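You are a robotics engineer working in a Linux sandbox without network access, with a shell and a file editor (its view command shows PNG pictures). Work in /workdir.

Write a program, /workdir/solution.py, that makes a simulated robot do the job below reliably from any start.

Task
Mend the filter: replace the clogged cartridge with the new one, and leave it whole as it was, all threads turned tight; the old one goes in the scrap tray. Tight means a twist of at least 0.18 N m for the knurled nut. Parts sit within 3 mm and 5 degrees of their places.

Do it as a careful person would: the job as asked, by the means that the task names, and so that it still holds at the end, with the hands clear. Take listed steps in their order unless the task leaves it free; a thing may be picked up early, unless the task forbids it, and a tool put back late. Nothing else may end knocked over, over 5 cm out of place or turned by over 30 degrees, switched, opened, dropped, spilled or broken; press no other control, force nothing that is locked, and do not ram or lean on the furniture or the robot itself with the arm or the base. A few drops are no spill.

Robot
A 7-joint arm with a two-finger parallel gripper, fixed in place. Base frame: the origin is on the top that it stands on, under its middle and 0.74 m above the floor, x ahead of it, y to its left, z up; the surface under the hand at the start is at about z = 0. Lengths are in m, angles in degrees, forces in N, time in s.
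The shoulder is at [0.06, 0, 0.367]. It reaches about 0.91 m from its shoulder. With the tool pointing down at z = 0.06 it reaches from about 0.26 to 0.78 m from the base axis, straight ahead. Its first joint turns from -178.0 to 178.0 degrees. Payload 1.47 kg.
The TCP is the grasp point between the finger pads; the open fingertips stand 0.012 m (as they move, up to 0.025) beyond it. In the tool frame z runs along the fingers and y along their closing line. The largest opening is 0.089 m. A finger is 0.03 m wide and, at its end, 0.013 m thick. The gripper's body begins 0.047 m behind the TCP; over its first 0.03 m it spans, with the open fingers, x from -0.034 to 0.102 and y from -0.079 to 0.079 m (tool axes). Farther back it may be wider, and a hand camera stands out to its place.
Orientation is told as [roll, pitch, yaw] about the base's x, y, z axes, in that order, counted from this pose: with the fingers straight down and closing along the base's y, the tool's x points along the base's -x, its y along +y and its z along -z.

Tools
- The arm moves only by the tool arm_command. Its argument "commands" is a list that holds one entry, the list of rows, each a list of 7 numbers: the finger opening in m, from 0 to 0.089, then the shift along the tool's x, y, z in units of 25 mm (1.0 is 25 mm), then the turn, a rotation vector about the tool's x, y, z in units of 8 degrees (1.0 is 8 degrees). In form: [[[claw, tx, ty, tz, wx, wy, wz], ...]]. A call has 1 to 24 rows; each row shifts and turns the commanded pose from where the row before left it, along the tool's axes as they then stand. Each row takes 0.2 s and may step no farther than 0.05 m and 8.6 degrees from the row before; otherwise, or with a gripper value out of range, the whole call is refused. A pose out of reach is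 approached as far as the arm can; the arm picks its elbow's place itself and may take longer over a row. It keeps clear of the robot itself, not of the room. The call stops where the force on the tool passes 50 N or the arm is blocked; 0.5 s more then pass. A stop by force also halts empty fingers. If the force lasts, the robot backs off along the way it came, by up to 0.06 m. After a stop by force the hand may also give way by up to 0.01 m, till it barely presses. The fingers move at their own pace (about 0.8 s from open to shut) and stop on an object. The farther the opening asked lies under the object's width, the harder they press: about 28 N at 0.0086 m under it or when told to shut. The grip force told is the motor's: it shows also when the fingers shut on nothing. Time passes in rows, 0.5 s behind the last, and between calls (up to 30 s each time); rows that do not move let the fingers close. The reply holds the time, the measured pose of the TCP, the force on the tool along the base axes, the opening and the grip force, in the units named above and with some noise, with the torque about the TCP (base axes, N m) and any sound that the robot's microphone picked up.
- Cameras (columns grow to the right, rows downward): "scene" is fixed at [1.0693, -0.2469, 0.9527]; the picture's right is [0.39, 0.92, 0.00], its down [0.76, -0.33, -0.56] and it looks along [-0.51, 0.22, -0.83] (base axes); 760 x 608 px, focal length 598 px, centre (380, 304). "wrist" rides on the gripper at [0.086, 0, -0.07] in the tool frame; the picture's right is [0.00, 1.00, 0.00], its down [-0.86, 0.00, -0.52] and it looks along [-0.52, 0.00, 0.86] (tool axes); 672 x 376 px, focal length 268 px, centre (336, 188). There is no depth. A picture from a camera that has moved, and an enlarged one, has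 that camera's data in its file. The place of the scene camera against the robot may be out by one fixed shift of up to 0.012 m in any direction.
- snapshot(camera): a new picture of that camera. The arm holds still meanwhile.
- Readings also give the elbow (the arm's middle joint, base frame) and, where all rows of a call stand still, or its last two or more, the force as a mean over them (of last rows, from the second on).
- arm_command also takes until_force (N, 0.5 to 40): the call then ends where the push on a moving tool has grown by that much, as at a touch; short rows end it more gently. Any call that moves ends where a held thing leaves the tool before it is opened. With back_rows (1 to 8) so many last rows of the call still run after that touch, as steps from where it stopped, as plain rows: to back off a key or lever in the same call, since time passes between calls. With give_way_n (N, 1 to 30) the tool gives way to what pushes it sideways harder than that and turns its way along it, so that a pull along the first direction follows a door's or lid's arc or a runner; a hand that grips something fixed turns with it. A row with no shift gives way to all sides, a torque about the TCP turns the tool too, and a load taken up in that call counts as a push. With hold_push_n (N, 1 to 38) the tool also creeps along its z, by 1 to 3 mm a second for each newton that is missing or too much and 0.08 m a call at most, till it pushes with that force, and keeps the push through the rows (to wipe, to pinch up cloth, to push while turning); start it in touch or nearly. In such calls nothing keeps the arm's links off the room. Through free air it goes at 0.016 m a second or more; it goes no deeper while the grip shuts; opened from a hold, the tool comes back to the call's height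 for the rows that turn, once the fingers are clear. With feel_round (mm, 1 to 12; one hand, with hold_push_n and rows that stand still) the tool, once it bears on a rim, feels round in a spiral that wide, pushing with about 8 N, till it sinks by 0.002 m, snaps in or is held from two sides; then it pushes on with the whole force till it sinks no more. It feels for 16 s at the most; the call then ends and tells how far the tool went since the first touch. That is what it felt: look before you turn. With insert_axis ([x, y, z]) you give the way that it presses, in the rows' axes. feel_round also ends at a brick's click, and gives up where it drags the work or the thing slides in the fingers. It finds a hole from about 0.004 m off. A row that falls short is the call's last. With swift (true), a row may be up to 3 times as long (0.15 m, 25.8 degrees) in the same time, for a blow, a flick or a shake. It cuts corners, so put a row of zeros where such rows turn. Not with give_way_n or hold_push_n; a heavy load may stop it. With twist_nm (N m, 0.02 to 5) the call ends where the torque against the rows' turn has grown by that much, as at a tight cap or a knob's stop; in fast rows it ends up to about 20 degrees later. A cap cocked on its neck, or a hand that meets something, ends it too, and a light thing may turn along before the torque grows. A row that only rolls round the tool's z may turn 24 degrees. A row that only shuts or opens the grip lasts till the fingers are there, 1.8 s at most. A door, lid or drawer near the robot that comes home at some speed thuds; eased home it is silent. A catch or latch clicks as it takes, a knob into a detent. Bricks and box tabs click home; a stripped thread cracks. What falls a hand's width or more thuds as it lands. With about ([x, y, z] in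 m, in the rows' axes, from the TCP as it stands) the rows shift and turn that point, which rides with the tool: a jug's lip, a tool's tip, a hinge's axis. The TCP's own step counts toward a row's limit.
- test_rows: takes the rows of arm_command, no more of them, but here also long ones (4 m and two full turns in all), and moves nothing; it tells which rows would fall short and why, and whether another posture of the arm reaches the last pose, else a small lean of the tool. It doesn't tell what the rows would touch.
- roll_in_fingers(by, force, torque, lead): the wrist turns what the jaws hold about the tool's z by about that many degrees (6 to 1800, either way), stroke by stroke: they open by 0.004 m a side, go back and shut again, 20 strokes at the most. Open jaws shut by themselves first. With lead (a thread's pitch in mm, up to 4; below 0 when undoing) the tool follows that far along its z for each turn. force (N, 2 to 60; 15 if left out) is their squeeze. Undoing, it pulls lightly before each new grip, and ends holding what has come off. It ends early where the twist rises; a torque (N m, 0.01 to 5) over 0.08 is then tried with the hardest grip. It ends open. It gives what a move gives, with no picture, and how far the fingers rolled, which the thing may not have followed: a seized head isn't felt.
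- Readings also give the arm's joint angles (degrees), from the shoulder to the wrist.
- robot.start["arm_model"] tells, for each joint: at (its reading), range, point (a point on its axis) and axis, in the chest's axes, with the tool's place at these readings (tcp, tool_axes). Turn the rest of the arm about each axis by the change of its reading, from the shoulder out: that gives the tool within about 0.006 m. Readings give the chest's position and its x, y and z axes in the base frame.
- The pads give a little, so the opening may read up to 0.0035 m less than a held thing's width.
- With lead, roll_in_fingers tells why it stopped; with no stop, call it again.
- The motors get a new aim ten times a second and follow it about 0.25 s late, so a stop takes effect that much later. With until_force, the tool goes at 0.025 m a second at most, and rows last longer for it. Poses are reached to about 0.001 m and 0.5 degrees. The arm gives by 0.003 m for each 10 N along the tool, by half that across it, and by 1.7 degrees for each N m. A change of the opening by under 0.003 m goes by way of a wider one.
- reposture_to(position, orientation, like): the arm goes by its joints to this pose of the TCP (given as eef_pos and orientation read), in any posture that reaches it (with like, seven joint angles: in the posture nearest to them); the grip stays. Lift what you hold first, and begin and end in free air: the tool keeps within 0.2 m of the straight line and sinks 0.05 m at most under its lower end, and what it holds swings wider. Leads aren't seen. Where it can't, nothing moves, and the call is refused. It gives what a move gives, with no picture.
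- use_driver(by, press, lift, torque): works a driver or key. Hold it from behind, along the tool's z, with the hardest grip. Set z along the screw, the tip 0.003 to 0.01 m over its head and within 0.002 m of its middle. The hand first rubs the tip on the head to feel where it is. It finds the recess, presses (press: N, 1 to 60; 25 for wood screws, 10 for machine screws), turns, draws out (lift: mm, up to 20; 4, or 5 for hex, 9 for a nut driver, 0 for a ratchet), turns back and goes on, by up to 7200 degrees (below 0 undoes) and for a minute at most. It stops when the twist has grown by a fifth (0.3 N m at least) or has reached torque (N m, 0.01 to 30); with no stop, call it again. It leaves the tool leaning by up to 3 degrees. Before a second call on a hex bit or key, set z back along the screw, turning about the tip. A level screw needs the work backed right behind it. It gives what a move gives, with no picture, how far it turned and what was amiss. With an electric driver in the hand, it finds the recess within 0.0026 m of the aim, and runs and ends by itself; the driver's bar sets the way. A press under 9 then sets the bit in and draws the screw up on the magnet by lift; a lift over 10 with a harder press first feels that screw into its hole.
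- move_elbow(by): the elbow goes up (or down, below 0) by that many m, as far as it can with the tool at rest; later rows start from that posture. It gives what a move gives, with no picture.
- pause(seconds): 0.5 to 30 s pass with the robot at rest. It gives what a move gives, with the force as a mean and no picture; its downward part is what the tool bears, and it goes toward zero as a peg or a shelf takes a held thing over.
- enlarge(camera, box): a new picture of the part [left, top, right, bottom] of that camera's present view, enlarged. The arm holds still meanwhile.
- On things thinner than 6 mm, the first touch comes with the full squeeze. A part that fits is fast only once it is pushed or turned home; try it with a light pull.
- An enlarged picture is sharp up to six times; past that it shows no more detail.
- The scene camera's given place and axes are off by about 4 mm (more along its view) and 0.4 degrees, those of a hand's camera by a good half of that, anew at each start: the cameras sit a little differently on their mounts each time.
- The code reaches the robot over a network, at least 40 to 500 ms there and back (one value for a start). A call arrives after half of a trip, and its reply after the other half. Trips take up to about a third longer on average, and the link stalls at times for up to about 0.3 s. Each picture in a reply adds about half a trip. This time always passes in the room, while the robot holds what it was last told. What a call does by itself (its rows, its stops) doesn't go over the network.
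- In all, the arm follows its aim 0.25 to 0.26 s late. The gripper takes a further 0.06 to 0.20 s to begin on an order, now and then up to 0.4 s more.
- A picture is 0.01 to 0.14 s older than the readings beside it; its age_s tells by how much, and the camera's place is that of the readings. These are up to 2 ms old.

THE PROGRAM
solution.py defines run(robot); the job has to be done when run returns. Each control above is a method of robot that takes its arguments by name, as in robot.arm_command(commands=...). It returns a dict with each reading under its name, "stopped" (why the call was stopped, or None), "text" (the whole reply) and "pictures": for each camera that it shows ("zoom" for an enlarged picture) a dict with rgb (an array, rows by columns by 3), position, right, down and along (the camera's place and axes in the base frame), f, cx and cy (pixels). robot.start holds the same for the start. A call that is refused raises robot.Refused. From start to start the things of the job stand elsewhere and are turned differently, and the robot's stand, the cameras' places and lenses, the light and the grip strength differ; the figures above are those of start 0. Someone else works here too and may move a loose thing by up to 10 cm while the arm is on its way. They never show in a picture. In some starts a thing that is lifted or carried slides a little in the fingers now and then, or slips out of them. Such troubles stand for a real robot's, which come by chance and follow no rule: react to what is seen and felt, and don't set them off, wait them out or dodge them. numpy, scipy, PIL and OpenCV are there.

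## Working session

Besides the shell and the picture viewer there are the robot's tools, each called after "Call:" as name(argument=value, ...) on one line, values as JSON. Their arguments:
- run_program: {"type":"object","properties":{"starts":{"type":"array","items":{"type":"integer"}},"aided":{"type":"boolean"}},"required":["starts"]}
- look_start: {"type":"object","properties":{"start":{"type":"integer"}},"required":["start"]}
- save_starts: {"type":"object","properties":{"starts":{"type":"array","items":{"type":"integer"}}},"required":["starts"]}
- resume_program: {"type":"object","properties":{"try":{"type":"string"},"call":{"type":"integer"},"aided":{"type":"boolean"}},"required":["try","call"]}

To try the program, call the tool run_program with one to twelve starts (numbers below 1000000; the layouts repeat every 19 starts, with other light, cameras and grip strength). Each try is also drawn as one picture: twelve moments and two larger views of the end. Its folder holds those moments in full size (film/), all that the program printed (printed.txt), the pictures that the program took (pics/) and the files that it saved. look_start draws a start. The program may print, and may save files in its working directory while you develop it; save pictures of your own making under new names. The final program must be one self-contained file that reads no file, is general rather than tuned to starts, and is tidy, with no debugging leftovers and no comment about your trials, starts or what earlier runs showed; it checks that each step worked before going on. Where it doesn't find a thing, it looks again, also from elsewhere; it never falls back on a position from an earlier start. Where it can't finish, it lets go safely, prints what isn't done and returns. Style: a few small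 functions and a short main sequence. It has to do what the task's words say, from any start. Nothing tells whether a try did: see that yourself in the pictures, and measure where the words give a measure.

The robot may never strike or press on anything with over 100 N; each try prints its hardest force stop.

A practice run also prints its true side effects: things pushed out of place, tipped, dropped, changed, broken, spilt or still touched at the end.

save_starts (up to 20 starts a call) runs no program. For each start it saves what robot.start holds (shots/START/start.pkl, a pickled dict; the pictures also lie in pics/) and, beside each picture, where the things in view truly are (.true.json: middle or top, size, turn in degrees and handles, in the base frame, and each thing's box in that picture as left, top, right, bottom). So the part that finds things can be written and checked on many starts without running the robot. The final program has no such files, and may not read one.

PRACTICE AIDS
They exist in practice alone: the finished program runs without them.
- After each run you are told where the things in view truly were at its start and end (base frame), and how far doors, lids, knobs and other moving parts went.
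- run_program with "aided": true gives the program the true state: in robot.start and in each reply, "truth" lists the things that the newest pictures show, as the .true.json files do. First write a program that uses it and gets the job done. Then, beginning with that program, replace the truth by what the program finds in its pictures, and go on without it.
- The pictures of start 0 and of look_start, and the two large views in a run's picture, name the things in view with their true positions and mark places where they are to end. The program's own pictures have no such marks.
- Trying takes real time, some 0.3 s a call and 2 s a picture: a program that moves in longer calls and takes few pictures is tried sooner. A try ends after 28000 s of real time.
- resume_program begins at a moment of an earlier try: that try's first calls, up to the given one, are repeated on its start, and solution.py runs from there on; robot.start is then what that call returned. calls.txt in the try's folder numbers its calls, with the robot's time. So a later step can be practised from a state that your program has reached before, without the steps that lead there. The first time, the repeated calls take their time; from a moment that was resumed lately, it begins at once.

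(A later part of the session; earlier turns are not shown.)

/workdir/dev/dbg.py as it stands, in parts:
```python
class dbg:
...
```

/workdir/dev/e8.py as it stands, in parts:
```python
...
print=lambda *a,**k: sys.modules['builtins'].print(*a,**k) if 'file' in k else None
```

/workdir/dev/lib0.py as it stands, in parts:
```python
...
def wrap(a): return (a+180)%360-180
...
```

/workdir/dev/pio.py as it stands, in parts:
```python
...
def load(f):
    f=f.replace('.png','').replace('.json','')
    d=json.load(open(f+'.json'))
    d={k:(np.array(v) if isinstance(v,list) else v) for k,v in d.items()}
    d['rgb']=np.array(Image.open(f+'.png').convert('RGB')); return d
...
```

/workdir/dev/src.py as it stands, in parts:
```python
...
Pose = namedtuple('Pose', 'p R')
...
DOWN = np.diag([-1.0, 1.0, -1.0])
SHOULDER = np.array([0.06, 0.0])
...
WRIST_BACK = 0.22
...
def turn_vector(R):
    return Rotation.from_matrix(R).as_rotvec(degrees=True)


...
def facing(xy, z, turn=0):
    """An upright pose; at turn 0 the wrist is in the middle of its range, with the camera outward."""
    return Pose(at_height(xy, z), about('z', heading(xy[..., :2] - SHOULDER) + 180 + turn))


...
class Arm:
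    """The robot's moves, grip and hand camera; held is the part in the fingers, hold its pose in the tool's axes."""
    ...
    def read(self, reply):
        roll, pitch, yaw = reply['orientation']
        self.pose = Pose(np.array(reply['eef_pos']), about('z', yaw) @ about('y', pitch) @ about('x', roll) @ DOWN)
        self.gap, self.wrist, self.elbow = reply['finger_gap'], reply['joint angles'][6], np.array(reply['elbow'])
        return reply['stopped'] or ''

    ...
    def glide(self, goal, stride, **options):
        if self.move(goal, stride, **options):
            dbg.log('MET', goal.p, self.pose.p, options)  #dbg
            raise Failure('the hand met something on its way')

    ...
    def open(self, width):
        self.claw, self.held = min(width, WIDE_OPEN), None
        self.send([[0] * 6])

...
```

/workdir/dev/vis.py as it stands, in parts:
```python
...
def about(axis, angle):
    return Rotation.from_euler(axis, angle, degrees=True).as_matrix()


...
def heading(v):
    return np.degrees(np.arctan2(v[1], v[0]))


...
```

```bash
cd /workdir && sed -n 700,1050p dev/src.py
```

```text
def as_gripped(part, pose):
    """A hood that rests on an end of its bar is gripped across the bar, an overturned one by its glass."""
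    if part is HOOD and abs(pose.R[2, 1]) > 0.6:
        return HOOD_ACROSS_BAR, Pose(pose.p, pose.R @ about('z', 90))
    return HOOD_BY_GLASS if part is HOOD and tilt_of(pose) > 115 else part, pose


def lean_of(hold):
    """How far the fingers lean from the axis of the held part."""
    return np.degrees(np.arctan2(hold.R[0, 2], -hold.R[2, 2]))


def least_tilt(lean):
    """The tilt, in quarter turns from upright, at which a part held at this lean can be put on the bench."""
    return -90 * np.sign(lean) * np.ceil((abs(lean - 15) - 47) / 90)


def plan_grasp(bench, part, pose):
    """The part's pose, turned about its axis to the closing line that suits the hand, and the tool's lean."""
    has_bar = part.name == HOOD.name
    if not has_bar and not is_on_bench(part, pose) and tilt_of(pose) < 15:
        return Pose(pose.p, cartridge_seat(bench.housing).R), 0
    spins = np.arange(0, 360, 180 if has_bar else 5)[:, None]
    attitudes = pose.R @ about('z', spins)
    tools = grasp_of(part, Pose(pose.p, attitudes), LEANS)
    pitch = np.degrees(np.arctan2(tools.R[..., 2, 0], -tools.R[..., 2, 2]))
    flaws = (0.002 * abs(pitch) + 0.3 * np.maximum(abs(pitch - 15), 45) + 3 * abs(tools.R[..., 2, 1])
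             + 0.002 * abs(least_tilt(LEANS)) + 0.001 * spins * has_bar * (tilt_of(pose) < 15))
    bench.vacate(part, pose)
    i, k = bench.best_way(part, tools, -flaws)
    return Pose(pose.p, attitudes[i, 0]), LEANS[k]


def pick(arm, bench, part, pose):
    """Come down on the part, see that it is still there, grip it and lift it clear."""
    pose, lean = plan_grasp(bench, part, pose)
    dbg.log('pick', part.name, 'lean', lean, 'turn', turn_of(pose), 'tilt', tilt_of(pose), 'width', part.width)  #dbg
    hover = raised(grasp_of(part, pose, lean), 0.06)
    arm.travel(hover)
    arm.lower(hover)
    upward = abs(pose.R[2])
    share, pose = best_fit([arm.look(middle_of(part, pose), part.size)], part, [pose],
                           np.r_[0.005 * (1.1 - upward), 3 * upward])
    if share < 0.4:
        raise Failure(f'the {part.name} is no longer where it was seen')
    grasp = grasp_of(part, pose, lean)
    arm.open(part.width + 0.022)
    arm.lower(raised(grasp, 0.03))
    arm.settle(raised(grasp, 0.03))
    arm.lower(grasp)
    arm.settle(grasp)
    arm.hold = compose(inverse(grasp), pose)
    arm.grip(part)
    if arm.move(raised(arm.pose, 0.035), 0.004, until_force=15):
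        arm.open(part.width + 0.022)
        raise Failure(f'the {part.name} does not come free')
    dbg.maybe_drop(arm)  #dbg
    arm.rise()


def best_place(arm, bench, spots, merit, tilts):
    """The pose in which to put the held part on one of the spots, at one of the tilts."""
    part = arm.held
    R = facing(spots[:, None, None], 0, TURNS[:, None]).R @ about('y', tilts)
    p = at_height(spots[:, None, None] + part.height / 2 * R[..., :2, 2], 0) + depth_of(part, R)[..., None] * UP
    best = bench.best_way(part, compose(Pose(p, R), inverse(arm.hold)), merit[:, None, None] - 0.002 * abs(tilts))
    return Pose(p[best], R[best])


def place_on_bench(arm, bench):
    """A bare place near the filter, away from tall things, the bench's edge and the robot's stand."""
    tilt = least_tilt(lean_of(arm.hold))
    need = (arm.held.size if tilt else arm.held.radius) + 0.015
    bare, radius = clear_of(~bench.bare | (bench.off_axis < FILTER_RADIUS)), distance(GRID, SHOULDER)
    spots = GRID[::4, ::4][((bare > need) & (radius > 0.28) & (radius < 0.67))[::4, ::4]]
    floor = patches_of(bench.low, 0.09, 0.09)
    merit = (0.3 * (np.minimum(bare, need + 0.025) + np.minimum(clear_of(bench.tall), 0.12) + np.minimum(radius, 0.36))
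             + 0.8 * np.minimum(clear_of(floor), 0.14) - 0.1 * bench.off_axis)
    return best_place(arm, bench, spots, merit[cell_of(spots)], np.array([tilt])) if len(spots) else None


def place_in_tray(arm, bench):
    tray = find_tray(bench.views)
    if tray is not None:
        spots = GRID[distance(GRID, tray) < 0.02]
        return best_place(arm, bench, spots, -0.3 * distance(spots, tray), np.arange(0, 35, 5))


def is_free(view, surface, point, radius):
    """Whether all that the view shows round the point is the wanted surface."""
    shown = np.isfinite(view.plan(blurred(view.colour['dark'], 2), 0)) & (distance(GRID, point) < radius)
    dbg.log('landing', shown.sum(), np.sum(view.plan(surface(view), 0)[shown] < 0.5))  #dbg
    return np.sum(view.plan(surface(view), 0)[shown] < 0.5) <= 0.15 * shown.sum()


def set_down(choose, surface, arm, bench):
    """Carry the held part to the place that choose finds, see that it is still free, and leave it there."""
    part = arm.held
    for centre in lookouts(bench.housing.p):
        pose = choose(arm, bench)
        if pose:
            tool = compose(pose, inverse(arm.hold))
            dbg.log('place', part.name, pose.p, 'tilt', tilt_of(pose), 'turn', turn_of(pose))  #dbg
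            arm.travel(tool)
            if (is_free(arm.look_past(), surface, middle_of(part, pose), part.radius + 0.017)
                    and not arm.move(raised(tool, 0.025), 0.005, until_force=4) and arm.touch_down(tool) < 0.02):
                dbg.log('set down', part.name, arm.pose.p[2] - tool.p[2])  #dbg
                arm.open(part.width + 0.022)
                return squared(part, pose, 45)
            dbg.event('LANDING', part.name, arm.pose.p[2] - tool.p[2])  #dbg
        bench.survey(arm, centre)
    raise Failure(f'no place was found for the {part.name}')


park = partial(set_down, place_on_bench, lambda view: view.surfaces()[0])
scrap = partial(set_down, place_in_tray, lambda view: view.colour['red'] > 0.08)


def aim_at(arm, seat):
    """Measure how the held part sits in the fingers; gives the tool's pose that brings it to the seat."""
    part, guess = arm.held, compose(arm.pose, arm.hold)
    view = arm.look(guess.p - 0.2 * part.height * UP, 0.7 * part.size)
    share, pose = best_fit([view], part, [raised(guess, -slide) for slide in (0, 0.005, 0.01)],
                           [0.003, 0.001, 0.004, 0.5, 2, 1 * (part is HOOD)])
    dbg.log('hold', part.name, compose(inverse(arm.pose), pose).p * 1000, turn_vector(compose(inverse(arm.pose), pose).R @ DOWN), share)  #dbg
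    dbg.truth('   in hand', part.name, arm)  #dbg
    if share > 0.4:
        arm.hold = compose(inverse(arm.pose), pose)
    return compose(seat, inverse(arm.hold))


def insert(seat, depth, arm, _bench):
    """Lower the held part to its seat, over a stud or spigot that it meets at this depth above it."""
    part = arm.held
    arm.travel(compose(seat, inverse(arm.hold)))
    goal = aim_at(arm, seat)
    for _ in range(4):
        arm.lower(raised(goal, depth + 0.008))
        goal = aim_at(arm, seat)
        arm.settle(raised(goal, depth + 0.004))
        left = arm.touch_down(goal, 5)
        dbg.log('touch', part.name, left * 1000, (arm.pose.p - goal.p)[:2] * 1000)  #dbg
        if left > depth - 0.005:
            arm.send([[0] * 6] * 5, hold_push_n=5, feel_round=4, insert_axis=(-UP @ arm.pose.R).tolist())
            left = arm.pose.p[2] - goal.p[2]
            dbg.log('feel', part.name, left * 1000, (arm.pose.p - goal.p)[:2] * 1000)  #dbg
        if 0.003 < left < depth - 0.003:
            left = arm.touch_down(Pose(at_height(arm.pose.p, goal.p[2]), arm.pose.R), 10)
            dbg.log('push', part.name, left * 1000, (arm.pose.p - goal.p)[:2] * 1000)  #dbg
        if left < 0.004:
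            arm.open(part.width + 0.016)
            return seat
        dbg.event('INSERT', part.name, left)  #dbg
        arm.glide(Pose(at_height(arm.pose.p, goal.p[2] + depth + 0.008), arm.pose.R), 0.004)
    raise Failure(f'the {part.name} does not go to its seat')


# ---------------------------------------------------------------- the nuts

def over_nut(arm, stud, turn):
    """Put the open fingers round the nut on this stud; tells how far the nut stands above its seat."""
    seat = facing(stud, NUT_SEAT, turn)
    hover = raised(grasp_of(NUT, seat), 0.047)
    arm.open(NUT.width + 0.025)
    arm.travel(hover)
    share, nut = best_fit([arm.look(stud, 0.028)], NUT, [seat, raised(seat, THREAD_LENGTH)], [1e-4, 1e-4, 0.005, 0, 0, 0])
    dbg.log('height', (nut.p - stud) * 1000, share)  #dbg
    if share < 0.4:
        raise Failure('there is no nut on the stud')
    grasp = raised(grasp_of(NUT, seat), max(nut.p[2] - NUT_SEAT, 0))
    arm.hold = compose(inverse(grasp_of(NUT, seat)), seat)
    arm.open(NUT.width + 0.013)
    arm.lower(grasp)
    arm.settle(grasp)
    return nut.p[2] - NUT_SEAT


def unscrew(arm, stud):
    """Turn the nut off its stud and lift it clear."""
    for _ in range(TRIES):
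        left = max(THREAD_LENGTH - over_nut(arm, stud, -70), 0)
        arm.roll(-360 * (left / PITCH + 1))
        dbg.nut('undo', arm, stud)  #dbg
        if arm.held and not arm.move(raised(arm.pose, 0.02), 0.004, until_force=10):
            return arm.rise()
    raise Failure('the nut does not come off')


def run_down(arm, stud):
    """Screw the nut to a quarter turn above the hood, counting the turns and checking the count by eye."""
    left = THREAD_LENGTH
    for _ in range(TRIES):
        seen = over_nut(arm, stud, 70)
        left = left if abs(seen - left) < PITCH else seen
        rolled, stiff = arm.roll(max(360 * left / PITCH - 90, 6), torque=TIGHT)
        dbg.nut('down', arm, stud)  #dbg
        left -= PITCH * rolled / 360
        if left < (PITCH if stiff else 0.3 * PITCH):
            return
    raise Failure('the nut does not go down its thread')


# ---------------------------------------------------------------- bringing a part to its place

def take(arm, bench, part, pose):
    """Get the part into the fingers: a nut on a stud is unscrewed, anything else is picked up."""
    for stud in studs_of(bench.housing):
        if part is NUT and distance(pose.p, stud) < 0.004 and abs(pose.p[2] - stud[2]) < 0.011:
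            return unscrew(arm, stud)
    pick(arm, bench, *as_gripped(part, pose))


def bring(job, part, pose, leave, arrived, twin=None):
    """Find the part, take it and leave it, till it is seen to have arrived; gives its pose there.

    A part that could only be taken at a slant, or that would not go to its place, is first stood on the bench.
    """
    arm, bench = job.arm, job.bench
    for _ in range(TRIES):
        stuck = arm.held
        if not stuck:
            pose = find(arm, bench, part, pose, twin)
            if arrived(pose):
                return pose
        try:
            bench.survey(arm, pose.p)
            if not stuck:
                take(arm, bench, part, pose)
            well_held = not stuck and arm.held is part and abs(lean_of(arm.hold) - 5) < 27
            pose = (leave if well_held else park)(arm, bench)
        except Failure as trouble:
            dbg.event('RETRY', trouble, arm.pose.p); dbg.trace()  #dbg
            print(f'Trying again: {trouble}.')
            bench.mishaps.append(arm.pose)
    raise Failure(f'the {part.name} does not get to its place')


def put_aside(job, part, pose, twin=None):
    def arrived(pose):
        return is_on_bench(part, pose) and distance(middle_of(part, pose), job.housing.p) > FILTER_RADIUS + part.radius

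    return bring(job, part, pose, park, arrived, twin)


def put_in(job, part, pose, seat, meets, twin=None):
    """Bring the part to its seat; it meets the stud or spigot when its top is at the given height."""
    def arrived(pose):
        return np.linalg.norm(pose.p - seat.p) < 0.003 and tilt_of(pose) < 5

    return bring(job, part, pose, partial(insert, seat, meets - seat.p[2]), arrived, twin)


# ---------------------------------------------------------------- the steps

def find_the_filter(job):
    arm = job.arm
    scene = View(arm.robot.start['pictures']['scene'])
    rough = nut_pair([scene])
    in_view = scene.p - scene.R[:, 2] * scene.p[2] / scene.R[2, 2]
    for centre in [*([rough.p] if rough else []), *lookouts(in_view)]:
        arm.white = None
        views = look_round(arm, centre)
        arm.white, rough = views[0].white, nut_pair(views)
        job.housing = rough and calibrate(arm, rough)
        if job.housing:
            job.bench = Bench(job.housing)
            return
    raise Failure('the filter with its two nuts is not to be seen')


def take_the_nuts_off(job):
    job.nuts = [facing(stud, NUT_SEAT) for stud in studs_of(job.housing)]
    for k in (0, 1):
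        job.nuts[k] = put_aside(job, NUT, job.nuts[k], twin=job.nuts[1 - k])


def take_the_hood_off(job):
    job.hood = put_aside(job, HOOD, job.housing)


def scrap_the_clogged_cartridge(job):
    def arrived(pose):
        tray = find_tray(look_round(job.arm, pose.p)) if is_on_bench(OLD, pose) else None
        return tray is not None and distance(middle_of(OLD, pose), tray) < 0.06

    bring(job, OLD, cartridge_seat(job.housing), scrap, arrived)


def put_the_new_cartridge_in(job):
    put_in(job, NEW, None, cartridge_seat(job.housing), SPIGOT_TIP + NEW.height)


def put_the_hood_on(job):
    put_in(job, HOOD, job.hood, job.housing, STUD_TIP + 0.008)


def put_the_nuts_on(job):
    for k, stud in enumerate(studs_of(job.housing)):
        start = facing(stud, NUT_SEAT + THREAD_LENGTH)
        job.nuts[k] = put_in(job, NUT, job.nuts[k], start, STUD_TIP + NUT.height, twin=job.nuts[1 - k])
        run_down(job.arm, stud)


def tighten_the_nuts(job):
    """Turn the nuts by turns, so that the hood stays level, till each has borne the twist three times."""
    stops = [0, 0]
    for _ in range(2 * TRIES):
        for k, stud in enumerate(studs_of(job.housing)):
            seated = over_nut(job.arm, stud, 70) < 1.5 * PITCH
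            stops[k] += job.arm.roll(45, torque=TIGHT)[1] and seated
            dbg.nut('alt%d' % k, job.arm, stud)  #dbg
        if min(stops) >= 3:
            return
    raise Failure('the nuts do not get tight')


def clear_the_hand(job):
    """Leave whatever is held on the bench, and take the hand away."""
    arm = job.arm
    try:
        if arm.held:
            job.bench.survey(arm, job.housing.p)
            park(arm, job.bench)
        arm.withdraw()
        arm.rise(0.28)
    except (Failure, arm.robot.Refused) as trouble:
        print(f'The hand could not be cleared: {trouble}.')


def run(robot):
    robot = dbg.wrap(robot)  #dbg
    job = SimpleNamespace(arm=Arm(robot))
    to_do = [find_the_filter, take_the_nuts_off, take_the_hood_off, scrap_the_clogged_cartridge,
             put_the_new_cartridge_in, put_the_hood_on, put_the_nuts_on, tighten_the_nuts]
    try:
        while to_do:
            dbg.log('=====', to_do[0].__name__)  #dbg
            to_do[0](job)
            to_do.pop(0)
        print('The filter is mended.')
    except (Failure, robot.Refused) as trouble:
        dbg.trace()  #dbg
        print(f'Stopped: {trouble}. Not done:', ', '.join(step.__name__.replace('_', ' ') for step in to_do))
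    clear_the_hand(job)
```

```bash
cd /workdir && cat dev/build.py dev/ed.py dev/kin.py dev/e8.py dev/sumlog.sh; echo ------; cat dev/dbg.py
```

```text
import sys,re
src=open('/workdir/dev/src.py').read()
if sys.argv[1]=='dbg': out=src.replace('import dbg  #dbg\n',open('/workdir/dev/dbg.py').read())
else: out=''.join(l for l in src.splitlines(True) if not l.rstrip().endswith('#dbg'))
if len(sys.argv)>2: out+='\n\n'+open(sys.argv[2]).read()
open('/workdir/solution.py','w').write(out); compile(out,'s','exec'); print(len(out.splitlines()),'lines')
s=open('/workdir/dev/src.py').read()
def rep(a,b):
    global s
    assert s.count(a)==1,(s.count(a),a)
    s=s.replace(a,b)
def between(a,b,new):
    global s
    i=s.index(a); j=s.index(b,i); s=s[:i]+new+s[j:]
def save(): open('/workdir/dev/src.py','w').write(s)
import sys,pickle; sys.path.insert(0,'/workdir/dev')
from off import *
M=pickle.load(open('/workdir/shots/0/start.pkl','rb'))['arm_model']
AT=np.array(M['at']); PT=np.array(M['point'])+[0,0,.367]; AX=np.array(M['axis']); AX/=np.linalg.norm(AX,axis=1)[:,None]
T0=Pose(np.array(M['tcp'])+[0,0,.367],np.array(M['tool_axes']).T); RG=np.array(M['range'])
def fk(q):
    T=Pose(np.zeros(3),np.eye(3)); pts=[]
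    for a,p,d in zip(AX,PT,q-AT):
        pts.append(T.p+T.R@p); R=turned(a*d); T=compose(T,Pose(p-R@p,R))
    return compose(T,T0),pts
def ik(goal,q):
    def f(x):
        T=fk(np.insert(x,2,0))[0]; return np.r_[(T.p-goal.p)*1000,turn_vector(goal.R.T@T.R)*3]
    r=least_squares(f,np.delete(q,2),max_nfev=15); return np.insert(r.x,2,0),np.abs(r.fun).max()
if __name__=='__main__':
  z=float(sys.argv[1])
  for pitch in map(int,sys.argv[2:]):
    print('pitch',pitch,'z',z,' cell: J5/J6/J7 Wz')
    for r in (.25,.32,.4,.48,.56,.64,.72,.8):
        row=[]
        for turn in (0,30,60,90,120,150):
            q=np.array([0,0,0,130,0,50,-turn*1.])
            for s in np.linspace(0,1,9):
                p,R=facing(SHOULDER+[.45+s*(r-.45),0],.2+s*(z-.2),turn); q,e=ik(Pose(p,R@about('y',s*pitch)@DOWN),q)
            W=fk(q)[1][5]; bad=e>2 or (q<RG[:,0]).any() or (q>RG[:,1]).any()
            row.append('      --      ' if e>2 else '%4d/%4d/%4d %2d%s'%(q[4],q[5],q[6],W[2]*100,'!' if bad else ' '))
        print('%.2f'%r,' | '.join(row))
def run(robot):
    robot=dbg.wrap(robot); job=SimpleNamespace(arm=Arm(robot))
    def nuts(job):
        for k,stud in enumerate(studs_of(job.housing)):
            dbg.drops['nut']=0
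            job.nuts[k]=put_in(job,NUT,job.nuts[k],facing(stud,NUT_SEAT+THREAD_LENGTH),STUD_TIP+NUT.height,twin=job.nuts[1-k]); job.arm.withdraw()
    plan=[(find_the_filter,{}),(take_the_nuts_off,{}),(take_the_hood_off,{}),(scrap_the_clogged_cartridge,{'clogged':(.5,1)}),
          (put_the_new_cartridge_in,{'new':(1,2)}),(put_the_hood_on,{'hood':(1,2)}),(nuts,{'nut':(1,2)})]
    for step,drop in plan:
        dbg.DROP=drop; dbg.log('=====',step.__name__)
        try: step(job)
        except (Failure,robot.Refused) as e:
            dbg.trace(); dbg.log('FAILED',step.__name__,e); sys.stdout.write('FAILED %s %s\n'%(step.__name__,e)); clear_the_hand(job)
            if not drop: return
import sys
print=lambda *a,**k: sys.modules['builtins'].print(*a,**k) if 'file' in k else None
#!/bin/bash
# compact story of a run's log from a given step on
grep -vE "  fit|height|undo|pleats|collar|tray\?|elbow|landing|trace|in hand|SOUND|stop:|test drop|set down|  way|hold |calib|alt[01]| down " $1/log.txt | awk "/${2:-scrap}/{p=1} p" | sed -E "s/tcp \[[^]]*\] //; s/ score None//; s/cartridge //g; s/ yaw.*//; s/ width.*//" | cut -c1-${3:-130}
------
class dbg:
    f=None; last={}; n=0; robot=None; seen={}
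    @staticmethod
    def fmt(a):
        if isinstance(a,np.ndarray): return '['+' '.join('%.4g'%round(float(v),4) for v in a.ravel())+']'
        if isinstance(a,(float,np.floating)): return '%.4g'%round(float(a),4)
        return str(a)
    @staticmethod
    def log(*a):
        if dbg.f is None: dbg.f=open('log.txt','w')
        print('%6.1f'%dbg.last.get('time',0),*map(dbg.fmt,a),file=dbg.f,flush=True)
    @staticmethod
    def event(*a):
        dbg.log('!!',*a); print('%.0f'%dbg.last.get('time',0),*map(dbg.fmt,a))
    @staticmethod
    def trace():
        import traceback,sys; dbg.log('trace',' > '.join(f.name for f in traceback.extract_tb(sys.exc_info()[2])))
    @staticmethod
    def wrap(robot):
        class W:
            start=robot.start; Refused=robot.Refused
            def __getattr__(s,k):
                def call(**kw):
                    r=getattr(robot,k)(**kw)
                    if 'time' in r and 'eef_pos' in r: dbg.last=r
                    if 'truth' in r and r.get('pictures'): dbg.T=r['truth']
                    snd=[l for l in r['text'].split('\n') if any(w in l.lower() for w in ('sound','thud','crack','click','heard'))]
                    if snd: dbg.log('SOUND',snd)
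                    if r['stopped'] and 'asked' not in r['stopped'] and 'thread' not in r['stopped']: dbg.log('stop:',r['stopped'][:90],r.get('eef_pos'),r.get('ft_force'))
                    return r
                return call
        dbg.robot=robot; dbg.aided='truth' in robot.start
        return W()
    @staticmethod
    def truth(tag,name,arm):
        if not dbg.aided: return dbg.log(tag,name,'tcp',arm.pose.p)
        T=dbg.T
        dbg.log(tag,name,'tcp',arm.pose.p,'true',[(t['name'][:3],t['centre'],t['yaw'],t['tilt']) for t in T if name.split()[-1] in t['name']])
    @staticmethod
    def fit(views,part,guess,pose,share):
        ims=[]
        for v in views:
            pts,_=outline(v,part,pose); P=pose.p+pts@pose.R.T
            goal=edges(v,part,pose,.0012)[1]
            im=(v.rgb*(.6+.4*np.isfinite(v.colour['dark'])[...,None])).astype('u1').copy()
            for q in v.project(P): cv2.circle(im,tuple(int(x) for x in np.rint(q*8).clip(-9999,9999)),12,(0,255,0),-1,cv2.LINE_AA,3)
            for q in goal: cv2.circle(im,tuple(int(x) for x in np.rint(q*8).clip(-9999,9999)),12,(255,0,255),-1,cv2.LINE_AA,3)
            ims.append(cv2.resize(im,(im.shape[1]*376//im.shape[0],376),interpolation=cv2.INTER_AREA))
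        dbg.n+=1; cv2.imwrite('fit%03d_%s.jpg'%(dbg.n,part.name.split()[0]),np.hstack(ims)[...,::-1])
        dbg.log('  fit%03d'%dbg.n,part.name,len(views),(pose.p-guess.p)*1000,'tilt %.1f'%tilt_of(pose),'share %.2f'%share)
    H={}
    @staticmethod
    def hits(found):
        if len(found)>0: dbg.H.update({tuple(p.p)+tuple(p.R[:,1]):s for s,p in found[:20000]})
    @staticmethod
    def guess(part,g):
        dbg.log('guess',part.name,g.p,'tilt %.0f'%tilt_of(g),'score',dbg.H.get(tuple(g.p)+tuple(g.R[:,1])))
    @staticmethod
    def way(b,part,hand,cell_of,tall,low,wrist,turn):
        im=np.zeros((*b.bare.shape,3),'u1')+60; im[b.bare]=(150,220,150); im[b.tall]=(120,40,120)
        for q in hand: i,j=cell_of(q); cv2.circle(im,(int(j),int(i)),1,(0,0,255) if q[2]<.2 else (255,128,0),-1)
        dbg.n+=1; cv2.imwrite('fit%03d_map.jpg'%dbg.n,im[::-1,260:])
        dbg.log('  way%03d'%dbg.n,part.name,'room',tall,low,'wrist',wrist,'turn',turn)
    @staticmethod
    def nut(tag,arm,stud):
        r=dbg.last; why=(r['stopped'] or '').replace('the twist at the wrist rose to the torque asked for','TQ')
        T=dbg.robot.snapshot(camera='wrist')['truth'] if dbg.aided else []
        dbg.log(tag,r.get('fingers rolled'),why,(arm.pose.p-stud)*1000,[(t['name'][:3],t['centre'][2],t['yaw'],t['tilt']) for t in T if ('nut' in t['name'] or 'hood' in t['name']) and distance(np.array(t['centre']),stud)<.07])
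    DROP={}; rng=None; drops={}
    @staticmethod
    def maybe_drop(arm):
        name=arm.held.name.split()[0]
        if dbg.rng is None: dbg.rng=np.random.default_rng(int(dbg.robot.start['pictures']['scene' if 'scene' in dbg.robot.start['pictures'] else 'wrist']['rgb'].sum()))
        rng=dbg.rng; pr,most=dbg.DROP.get(name,(0,0))
        if dbg.drops.get(name,0)>=most or rng.random()>pr or tilt_of(compose(arm.pose,arm.hold))>10: return
        dbg.drops[name]=dbg.drops.get(name,0)+1
        z=rng.uniform(max(arm.pose.p[2],arm.safe_height()-.07),arm.safe_height()); arm.glide(Pose(at_height(arm.pose.p,z),arm.pose.R),.015)
        a=rng.random()*6.28; v=rng.choice([0,.02,.04,.06]); d=np.array([np.cos(a),np.sin(a),0])*v*.2
        w=rng.normal(size=2)*.3; r=[*(d@arm.pose.R/.025).tolist(),*w.tolist(),0]; W=arm.held.width
        dbg.event('DROP',name,z,v)
        arm.read(dbg.robot.arm_command(commands=[[[0 if i<1 else W+.001,*r] for i in range(4)]+[[W+.001]+[0]*6]*3])); arm.held=None; arm.open(W+.02)
        dbg.robot.pause(seconds=2)
        T=dbg.robot.snapshot(camera='scene').get('truth',[])+dbg.robot.snapshot(camera='wrist').get('truth',[])
        dbg.log('DROPPED',set((t['name'][:3],tuple(t['centre']),t['tilt']) for t in T if name in t['name']))
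        raise Failure('test drop')
```

```bash
cd /workdir && ls -d runs/029* runs/027* | head -20; nproc; free -g; diff <(sed -n '/def travel/,/def circle/p' dev/src_v2b.py) <(sed -n '/def travel/,/def circle/p' dev/src.py)
```

```text
runs/027_start39
runs/027_start40
runs/027_start41
runs/027_start46
runs/027_start47
runs/027_start48
runs/027_start50
runs/027_start52
runs/027_start53
runs/027_start54
runs/027_start55
runs/027_start56
runs/029_start57
runs/029_start58
runs/029_start59
runs/029_start60
2
               total        used        free      shared  buff/cache   available
Mem:               3           0           3           0           0           3
Swap:              0           0           0
3,4c3,7
<         self.rise()
<         self.glide(Pose(at_height(goal.p, max(goal.p[2], self.safe_height())), goal.R), 0.015 if self.held else 0.035)
---
>         level, stride = max(goal.p[2], self.safe_height()), 0.015 if self.held else 0.035
>         self.rise(level)
>         self.glide(Pose(at_height(goal.p, max(level, self.pose.p[2])), goal.R), stride)
>         if self.pose.p[2] > level + 0.003:
>             self.glide(Pose(at_height(goal.p, level), goal.R), stride)
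```

```bash
cd /workdir && for s in 57 58; do echo "== $s"; grep -n -B7 -A4 -E "short|robot's body" runs/029_start$s/log.txt | grep -vE "  fit|pleats|collar" | cut -c1-170 | head -60; done
```

```text
== 57
169- 944.5   way045 new cartridge room 0.0395 0.0924 wrist 0.2592 turn 0
170- 944.5 place new cartridge [0.3133 0.0317 0.025] tilt 90 turn -0
171- 951.0   elbow 0.1376 [-0.0566 -0.1527 0.5958] 0.2586
172- 952.3   elbow 0.0601 [-0.0748 -0.0768 0.6217] 0.2586
173- 953.3   elbow 0.0601 [-0.0748 -0.0768 0.6217] 0.2587
174- 954.2 landing 0 0
175- 969.2 set down new cartridge 0.0005
176: 973.1 short [0.3164 0.0326 0.2] [0.3169 0.0324 0.0627]
177- 977.6 guess new cartridge [0.3133 0.0317 0.025] tilt 90 score None
178- 982.8   elbow 0.0942 [-0.0292 -0.1059 0.6289] 0.3012
179- 983.9   elbow 0.0759 [-0.0342 -0.088 0.6361] 0.3001
180- 989.4   elbow 0.1724 [-0.0029 -0.1814 0.5913] 0.3006
--
198-1050.2   way049 new cartridge room 0.042 0.099 wrist 0.258 turn 0
199-1050.2 place new cartridge [0.3131 0.0211 0.025] tilt 90 turn -0
200-1051.6   elbow 0.1187 [-0.0654 -0.1303 0.6028] 0.2578
201-1052.8   elbow 0.0615 [-0.0818 -0.0743 0.6177] 0.2575
202-1053.8   elbow 0.0615 [-0.0818 -0.0743 0.6177] 0.2577
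203-1054.8 landing 0 0
204-1069.5 set down new cartridge 0.0003
205:1073.4 short [0.3166 0.0205 0.2] [0.3171 0.0205 0.0621]
206:1074.7 stop: stopped in row 2: the arm was blocked (arm near the robot's body); the commanded pose is n [0.3172, 0.0209, 0.0625] [-0.1, -0.1, -1.1]
207-1074.7 MET [0.3166 0.0205 0.2] [0.3172 0.0209 0.0625] {}
208-1074.7 trace run > put_the_new_cartridge_in > put_in > bring > find > withdraw > rise > glide
209-1074.7 FAILED put_the_new_cartridge_in the hand met something on its way
210-1082.4 ===== put_the_hood_on
== 58
210-1251.3 found hood [0.1863 0.4373 0.039] tilt 90 yaw -246
211-1251.3    truth hood tcp [0.1853 0.4349 0.2912] true [('fil', [0.18, 0.449, 0.038], 24.0, 89)]
212-1266.6   way065 hood room -0.033 0.0096 wrist 0.5791 turn 34.31
213-1266.6 pick hood lean 60 turn 36.52 tilt 90 width 0.026
214-1272.8   elbow 0.0599 [0.1173 0.205 0.5731] 0.5133
215:1278.5 short [0.152 0.5036 0.1121] [0.1517 0.5148 0.1262]
216-1281.2 stop: stopped in row 6: the arm was blocked (hand on something outside); the commanded pose is n [0.154, 0.5125, 0.1372] [-0.8, -0.4, -0.4]
217-1281.2 MET [0.152 0.5036 0.1121] [0.154 0.5125 0.1372] {'until_force': 6}
218-1281.2 !! RETRY the hand met something on its way [0.154 0.5125 0.1372]
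219-1281.2 trace bring > take > pick > lower > glide
--
292-1648.0    truth nut tcp [0.4117 0.4721 0.2911] true [('knu', [0.238, 0.372, 0.008], -43.0, 0), ('knu', [0.407, 0.473, 0.008], 116.0, 180)]
293-1659.1   way090 nut room 0.0066 0.003 wrist 0.6737 turn 45.84
294-1659.1 pick nut lean 150 turn 46.4 tilt 180 width 0.028
296-1691.8   way092 nut room 0.0378 0.009 wrist 0.3421 turn 0
297-1691.8 place nut [0.2669 0.5234 0.014] tilt 90 turn 0
298-1696.9 landing 137 0
299:1704.6 short [0.2558 0.4953 0.047] [0.258 0.4966 0.078]
300:1705.6 short [0.2558 0.4953 0.047] [0.2572 0.4975 0.0737]
301:1706.7 short [0.2558 0.4953 0.047] [0.2576 0.4971 0.0696]
302-1706.7 !! RETRY the arm does not get to its goal [0.2576 0.4971 0.0696]
303-1706.7 trace bring > set_down > move
304-1716.5   elbow 0.1629 [0.3179 0.076 0.4929] 0.5867
305-1717.6   elbow 0.1571 [0.311 0.0765 0.511] 0.5868
--
318-1768.3   elbow -0.1607 [-0.1 0.0553 0.6103] 0.3339
319-1773.5   elbow -0.1662 [-0.1031 0.0609 0.6094] 0.3333
320-1774.5   elbow -0.1662 [-0.1031 0.0609 0.6094] 0.3333
321-1775.4   elbow -0.1662 [-0.1031 0.0609 0.6094] 0.3333
323-1776.3 found nut [0.2654 0.2643 0.0166] tilt 90 yaw -77.72
324-1776.3    truth nut tcp [0.2643 0.2634 0.2902] true [('knu', [0.238, 0.372, 0.008], -43.0, 0), ('knu', [0.265, 0.264, 0.014], -168.0, 90)]
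325:1778.1 short [0.2643 0.2634 0.36] [0.2657 0.2646 0.3322]
326:1778.9 short [0.2643 0.2634 0.36] [0.2656 0.2647 0.3321]
327:1779.7 short [0.2643 0.2634 0.36] [0.2656 0.2647 0.3321]
328-1779.7 !! RETRY the arm does not get to its goal [0.2656 0.2647 0.3321]
329-1779.7 trace bring > survey > look_round > circle > travel > rise > glide > move
330-1781.4 guess nut [0.2637 0.2721 0.0166] tilt 90 score None
331-1784.1   elbow -0.158 [-0.0985 0.0533 0.6132] 0.3331
--
333-1785.9   elbow -0.158 [-0.0985 0.0533 0.6132] 0.3331
334-1791.1   elbow -0.1623 [-0.0995 0.0592 0.6129] 0.3359
335-1792.0   elbow -0.1548 [-0.0941 0.0539 0.6172] 0.3359
336-1793.0   elbow -0.1556 [-0.0942 0.0551 0.6144] 0.3359
338-1793.9 found nut [0.2653 0.2643 0.0163] tilt 90 yaw -77.78
339-1793.9    truth nut tcp [0.2661 0.2652 0.2898] true [('knu', [0.238, 0.372, 0.008], -43.0, 0), ('knu', [0.265, 0.264, 0.014], -168.0, 90)]
340:1795.7 short [0.2661 0.2652 0.36] [0.2665 0.2642 0.3428]
341:1796.5 short [0.2661 0.2652 0.36] [0.2664 0.2643 0.3426]
342-1799.0   elbow -0.1567 [-0.0995 0.0485 0.6123] 0.34
343-1799.9   elbow -0.1567 [-0.0995 0.0485 0.6123] 0.34
344-1800.8   elbow -0.1567 [-0.0995 0.0485 0.6123] 0.34
345-1802.9   elbow -0.1567 [-0.0995 0.0485 0.6123] 0.34
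--
358-1841.6 place nut [0.2641 0.248 0.014] tilt 90 turn 39.08
359-1843.2   elbow -0.1733 [-0.1118 0.0823 0.5969] 0.3191
360-1844.2   elbow -0.1441 [-0.0942 0.059 0.6165] 0.3192
361-1845.1   elbow -0.1485 [-0.0961 0.0631 0.6137] 0.319
362-1846.0 landing 322 0
363-1858.2 set down nut 0.0025
364-1865.1 guess nut [0.2641 0.248 0.014] tilt 90 score None
365:1866.8 short [0.2633 0.2456 0.29] [0.2633 0.2457 0.2489]
```

```bash
cd /workdir && python3 - <<'E'
import pickle,numpy as np
np.set_printoptions(precision=3,suppress=True)
M=pickle.load(open('shots/0/start.pkl','rb'))['arm_model']
for k,v in M.items(): print(k,np.array(v))
E
ls runs/029_start58 | head; head -c 600 runs/029_start58/calls.txt
```

```text
at [  44.54  -24.1     7.18  139.79    3.25   64.18 -130.3 ]
range [[-175.  175.]
 [-116.  118.]
 [-175.  175.]
 [  -3.  181.]
 [-175.  175.]
 [ -95.  178.]
 [-175.  175.]]
point [[ 0.06   0.     0.   ]
 [ 0.06   0.     0.   ]
 [-0.025 -0.084  0.268]
 [ 0.004 -0.046  0.289]
 [ 0.222  0.218  0.209]
 [ 0.222  0.218  0.209]
 [ 0.271  0.276  0.112]]
axis [[ 0.     0.     1.   ]
 [-0.701  0.713  0.   ]
 [-0.291 -0.286  0.913]
 [-0.777  0.627 -0.051]
 [ 0.582  0.686 -0.436]
 [-0.763  0.647  0.   ]
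 [ 0.     0.    -1.   ]]
slides [False False False False False False False]
tcp [ 0.271  0.276 -0.038]
tool_axes [[-1.  0.  0.]
 [ 0.  1.  0.]
 [ 0.  0. -1.]]
calls.txt
film.png
fit001_nut.jpg
fit002_nut.jpg
fit003_nut.jpg
fit004_nut.jpg
fit005_nut.jpg
fit006_nut.jpg
fit007_nut.jpg
fit008_nut.jpg
1 1.8 s arm_command
2 4.1 s arm_command
3 4.2 s snapshot
4 7.5 s arm_command
5 7.7 s snapshot
6 11.0 s arm_command
7 11.1 s snapshot
8 13.4 s arm_command
9 13.5 s enlarge
10 13.8 s enlarge
11 17.2 s arm_command
12 17.3 s enlarge
13 17.6 s enlarge
14 20.9 s arm_command
15 21.1 s enlarge
16 21.3 s enlarge
17 22.9 s arm_command
18 25.0 s arm_command
19 25.1 s enlarge
20 25.4 s enlarge
21 27.9 s arm_command
22 28.1 s enlarge
23 28.4 s enlarge
24 31.7 s arm_command
25 31.9 s enlarge
26 32.2 s enlarge
27 34.8 s arm_command
28 34.9 s enlarge
29 35.2 s enlarge
30 36.4 s arm_command
31 37.2 s arm_comma
```

```bash
cd /workdir && cat > dev/e9.py <<'E'
def run(robot):
    robot=dbg.wrap(robot); arm=Arm(robot)
    Arm.lift_elbow=lambda s:None
    J=lambda:np.round(dbg.last['joint angles']).astype(int).tolist()
    def fix(goal,turn):
        r=dbg.last; t=r['time']; q=r['joint angles']; az=float(heading(arm.pose.p[:2]-WRIST_BACK*arm.pose.R[:2,2]-SHOULDER)); was=arm.pose
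        try:
            rep=robot.reposture_to(position=r['eef_pos'],orientation=r['orientation'],like=[az,q[1],0,q[3],0,q[5],-turn])
            arm.read(rep); print('   fixed',J(),'dt %.1f'%(rep['time']-t),'err',np.round((arm.pose.p-was.p)*1000,1),np.round(turn_vector(arm.pose.R.T@was.R),1),rep['stopped'],np.round(rep['elbow'],2))
            return rep
        except robot.Refused as e: print('   refused',e)
    az=about('z',heading(arm.pose.p[:2]-SHOULDER))[:2,0]
    n=0
    for r,z,turn,pitch in [(.3,.36,-85,0),(.3,.36,85,0),(.3,.29,-60,0),(.3,.29,60,0),(.45,.29,-85,0),(.45,.29,85,0),(.65,.29,-85,0),(.33,.25,0,55),(.33,.25,0,0),(.5,.25,60,55),(.5,.25,-60,-35),(.3,.25,40,25),(.3,.25,-100,0)]:
        p,R=facing(SHOULDER+az*r,z,turn); goal=Pose(p,R@about('y',pitch)@DOWN)
        try: arm.glide(goal,.035)
        except Failure as e: print('  FAIL',e)
        print((r,z,turn,pitch),J(),np.round(dbg.last['elbow'],2))
        rep=fix(goal,turn)
        if n==0 and rep: print(rep['text'][:600]); n=1
E
python3 dev/build.py dbg dev/e9.py
```

```text
1150 lines
```

Call:
run_program(starts=[60], aided=true)

```text
start 60: the program ran to its end; ended at 87 s after 27 calls; force stops 0; side effects: none; picture: runs/030_start60/film.png
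truly, at the start (base frame, m): new cartridge middle [0.303, 0.066, 0.035], turned 38.0 degrees; filter hood middle [0.45, 0.02, 0.09], turned 0.0 degrees; knurled nut middle [0.386, 0.02, 0.133], turned 0.0 degrees; knurled nut middle [0.514, 0.02, 0.133], turned 0.0 degrees; clogged cartridge middle [0.45, 0.02, 0.065], turned 0.0 degrees; scrap tray top [0.635, 0.057, 0.004], turned 0.0 degrees; leaflet middle [0.274, 0.371, 0.133], turned 4.0 degrees; scrap tray middle [0.635, 0.057, 0.018], turned 0.0 degrees
truly, at the end (base frame, m): new cartridge middle [0.303, 0.066, 0.035], turned 38.0 degrees; filter hood middle [0.45, 0.02, 0.09], turned 0.0 degrees; knurled nut middle [0.386, 0.02, 0.133], turned 0.0 degrees; knurled nut middle [0.514, 0.02, 0.133], turned 0.0 degrees; clogged cartridge middle [0.45, 0.02, 0.065], turned 0.0 degrees; scrap tray top [0.635, 0.057, 0.004], turned 0.0 degrees; leaflet middle [0.274, 0.371, 0.133], turned 4.0 degrees; scrap tray middle [0.635, 0.057, 0.018], turned 0.0 degrees
-35, 2, 143, 2, 72, 84] dt 1.7 err [-0.4 -0.3  0. ] [-0.   0.1 -0. ] None [-0.05 -0.06  0.64]
time: 9.4
eef_pos: [0.3091, 0.1659, 0.3591]
orientation: [-0.1, 0.0, 128.5]
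ft_force: [-0.2, -0.2, -0.6]
torque: [-0.01, -0.03, -0.01]
finger_gap: 0.0891
gripper_force: 0.1
joint angles: [30.6, -35.4, 2.4, 143.1, 1.5, 72.2, 83.7]
elbow: [-0.0497, -0.0621, 0.6362]
chest position: [-0.0001, -0.0001, 0.3669]
chest axes: [[1.0, 0.0, 0.0], [0.0, 1.0, 0.0], [0.0, 0.0, 1.0]]
(0.3, 0.36, 85, 0) [71, -41, -29, 142, -19, 76, -66] [ 0.03 -0.16  0.62]
   fixed [40, -36, -5, 143, -3, 72, -82] dt 1.6 err [-0.1  0.1  0.4] [0. 0. 0.] None [-0.03 -0.08  0.64]
(0.3, 0.29, -60, 0) [9, -35, 23, 152, 15, 61, 47] [-0.07  0.    0.64]
   fixed [31, -32, 3, 152, 1, 59, 59] dt 1.5 err [-0.1  0.1 -0.1] [-0.  -0.   0.1] None [-0.04 -0.06  0.64]
(0.3, 0.29, 60, 0) [55, -34, -20, 152, -12, 61, -49] [ 0.   -0.11  0.64]
   fixed [36, -32, -2, 152, -2, 60, -59] dt 1.4 err [-0.4 -0.1 -0.3] [-0.1  0.  -0.1] None [-0.03 -0.06  0.64]
(0.45, 0.29, -85, 0) [17, -1, 17, 125, 0, 57, 84] [0.1  0.03 0.66]
   fixed [17, -1, 17, 125, 0, 57, 84] dt 1.4 err [-0.1  0.   0. ] [0. 0. 0.] None [0.1  0.03 0.66]
(0.45, 0.29, 85, 0) [19, -2, 15, 125, 0, 56, -85] [0.1  0.03 0.66]
   fixed [19, -2, 15, 125, 0, 56, -85] dt 1.3 err [0. 0. 0.] [0. 0. 0.] None [0.1  0.03 0.66]
(0.65, 0.29, -85, 0) [35, 39, -3, 68, 2, 73, 84] [0.24 0.13 0.56]
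   fixed [35, 39, -3, 68, 2, 73, 84] dt 1.0 err [-0.1 -0.1  0. ] [0. 0. 0.] None [0.24 0.13 0.56]
(0.33, 0.25, 0, 55) [57, -46, -47, 174, -147, 15, 115] [-0.01 -0.17  0.6 ]
   refused it found no way there; nothing moved
(0.33, 0.25, 0, 0) [-81, -25, 99, 123, -150, -56, 147] [0.09 0.14 0.63]
   fixed [33, -21, 1, 152, 0, 49, -1] dt 4.6 err [-0.4 -0.4 -0.2] [0.1 0.  0.3] None [ 0.01 -0.03  0.66]
(0.5, 0.25, 60, 55) [44, 12, -30, 129, 77, 62, -133] [0.16 0.05 0.64]
   fixed [-22, 13, 38, 130, 68, 50, -129] dt 2.4 err [ 0.3 -0.3 -0.4] [ 0.   0.1 -0.3] None [ 0.17 -0.01  0.64]
(0.5, 0.25, -60, -35) [8, 29, 17, 94, 18, 81, 44] [0.24 0.04 0.6 ]
   fixed [8, 29, 17, 94, 18, 81, 44] dt 1.1 err [0.  0.1 0.1] [-0.1  0.  -0. ] None [0.24 0.04 0.6 ]
(0.3, 0.25, 40, 25) [13, -42, 12, 170, 42, 43, -80] [-0.09 -0.03  0.62]
   fixed [39, -43, -18, 172, 12, 34, -59] dt 1.6 err [0.1 0.  0.2] [0.2 0.1 0.1] None [-0.06 -0.12  0.61]
(0.3, 0.25, -100, 0) [3, -32, 30, 156, 19, 54, 84] [-0.06  0.02  0.64]
   fixed [31, -28, 2, 156, 2, 52, 98] dt 1.5 err [0.2 0.  0.4] [-0.1  0.   0. ] None [-0.02 -0.04  0.65]
```

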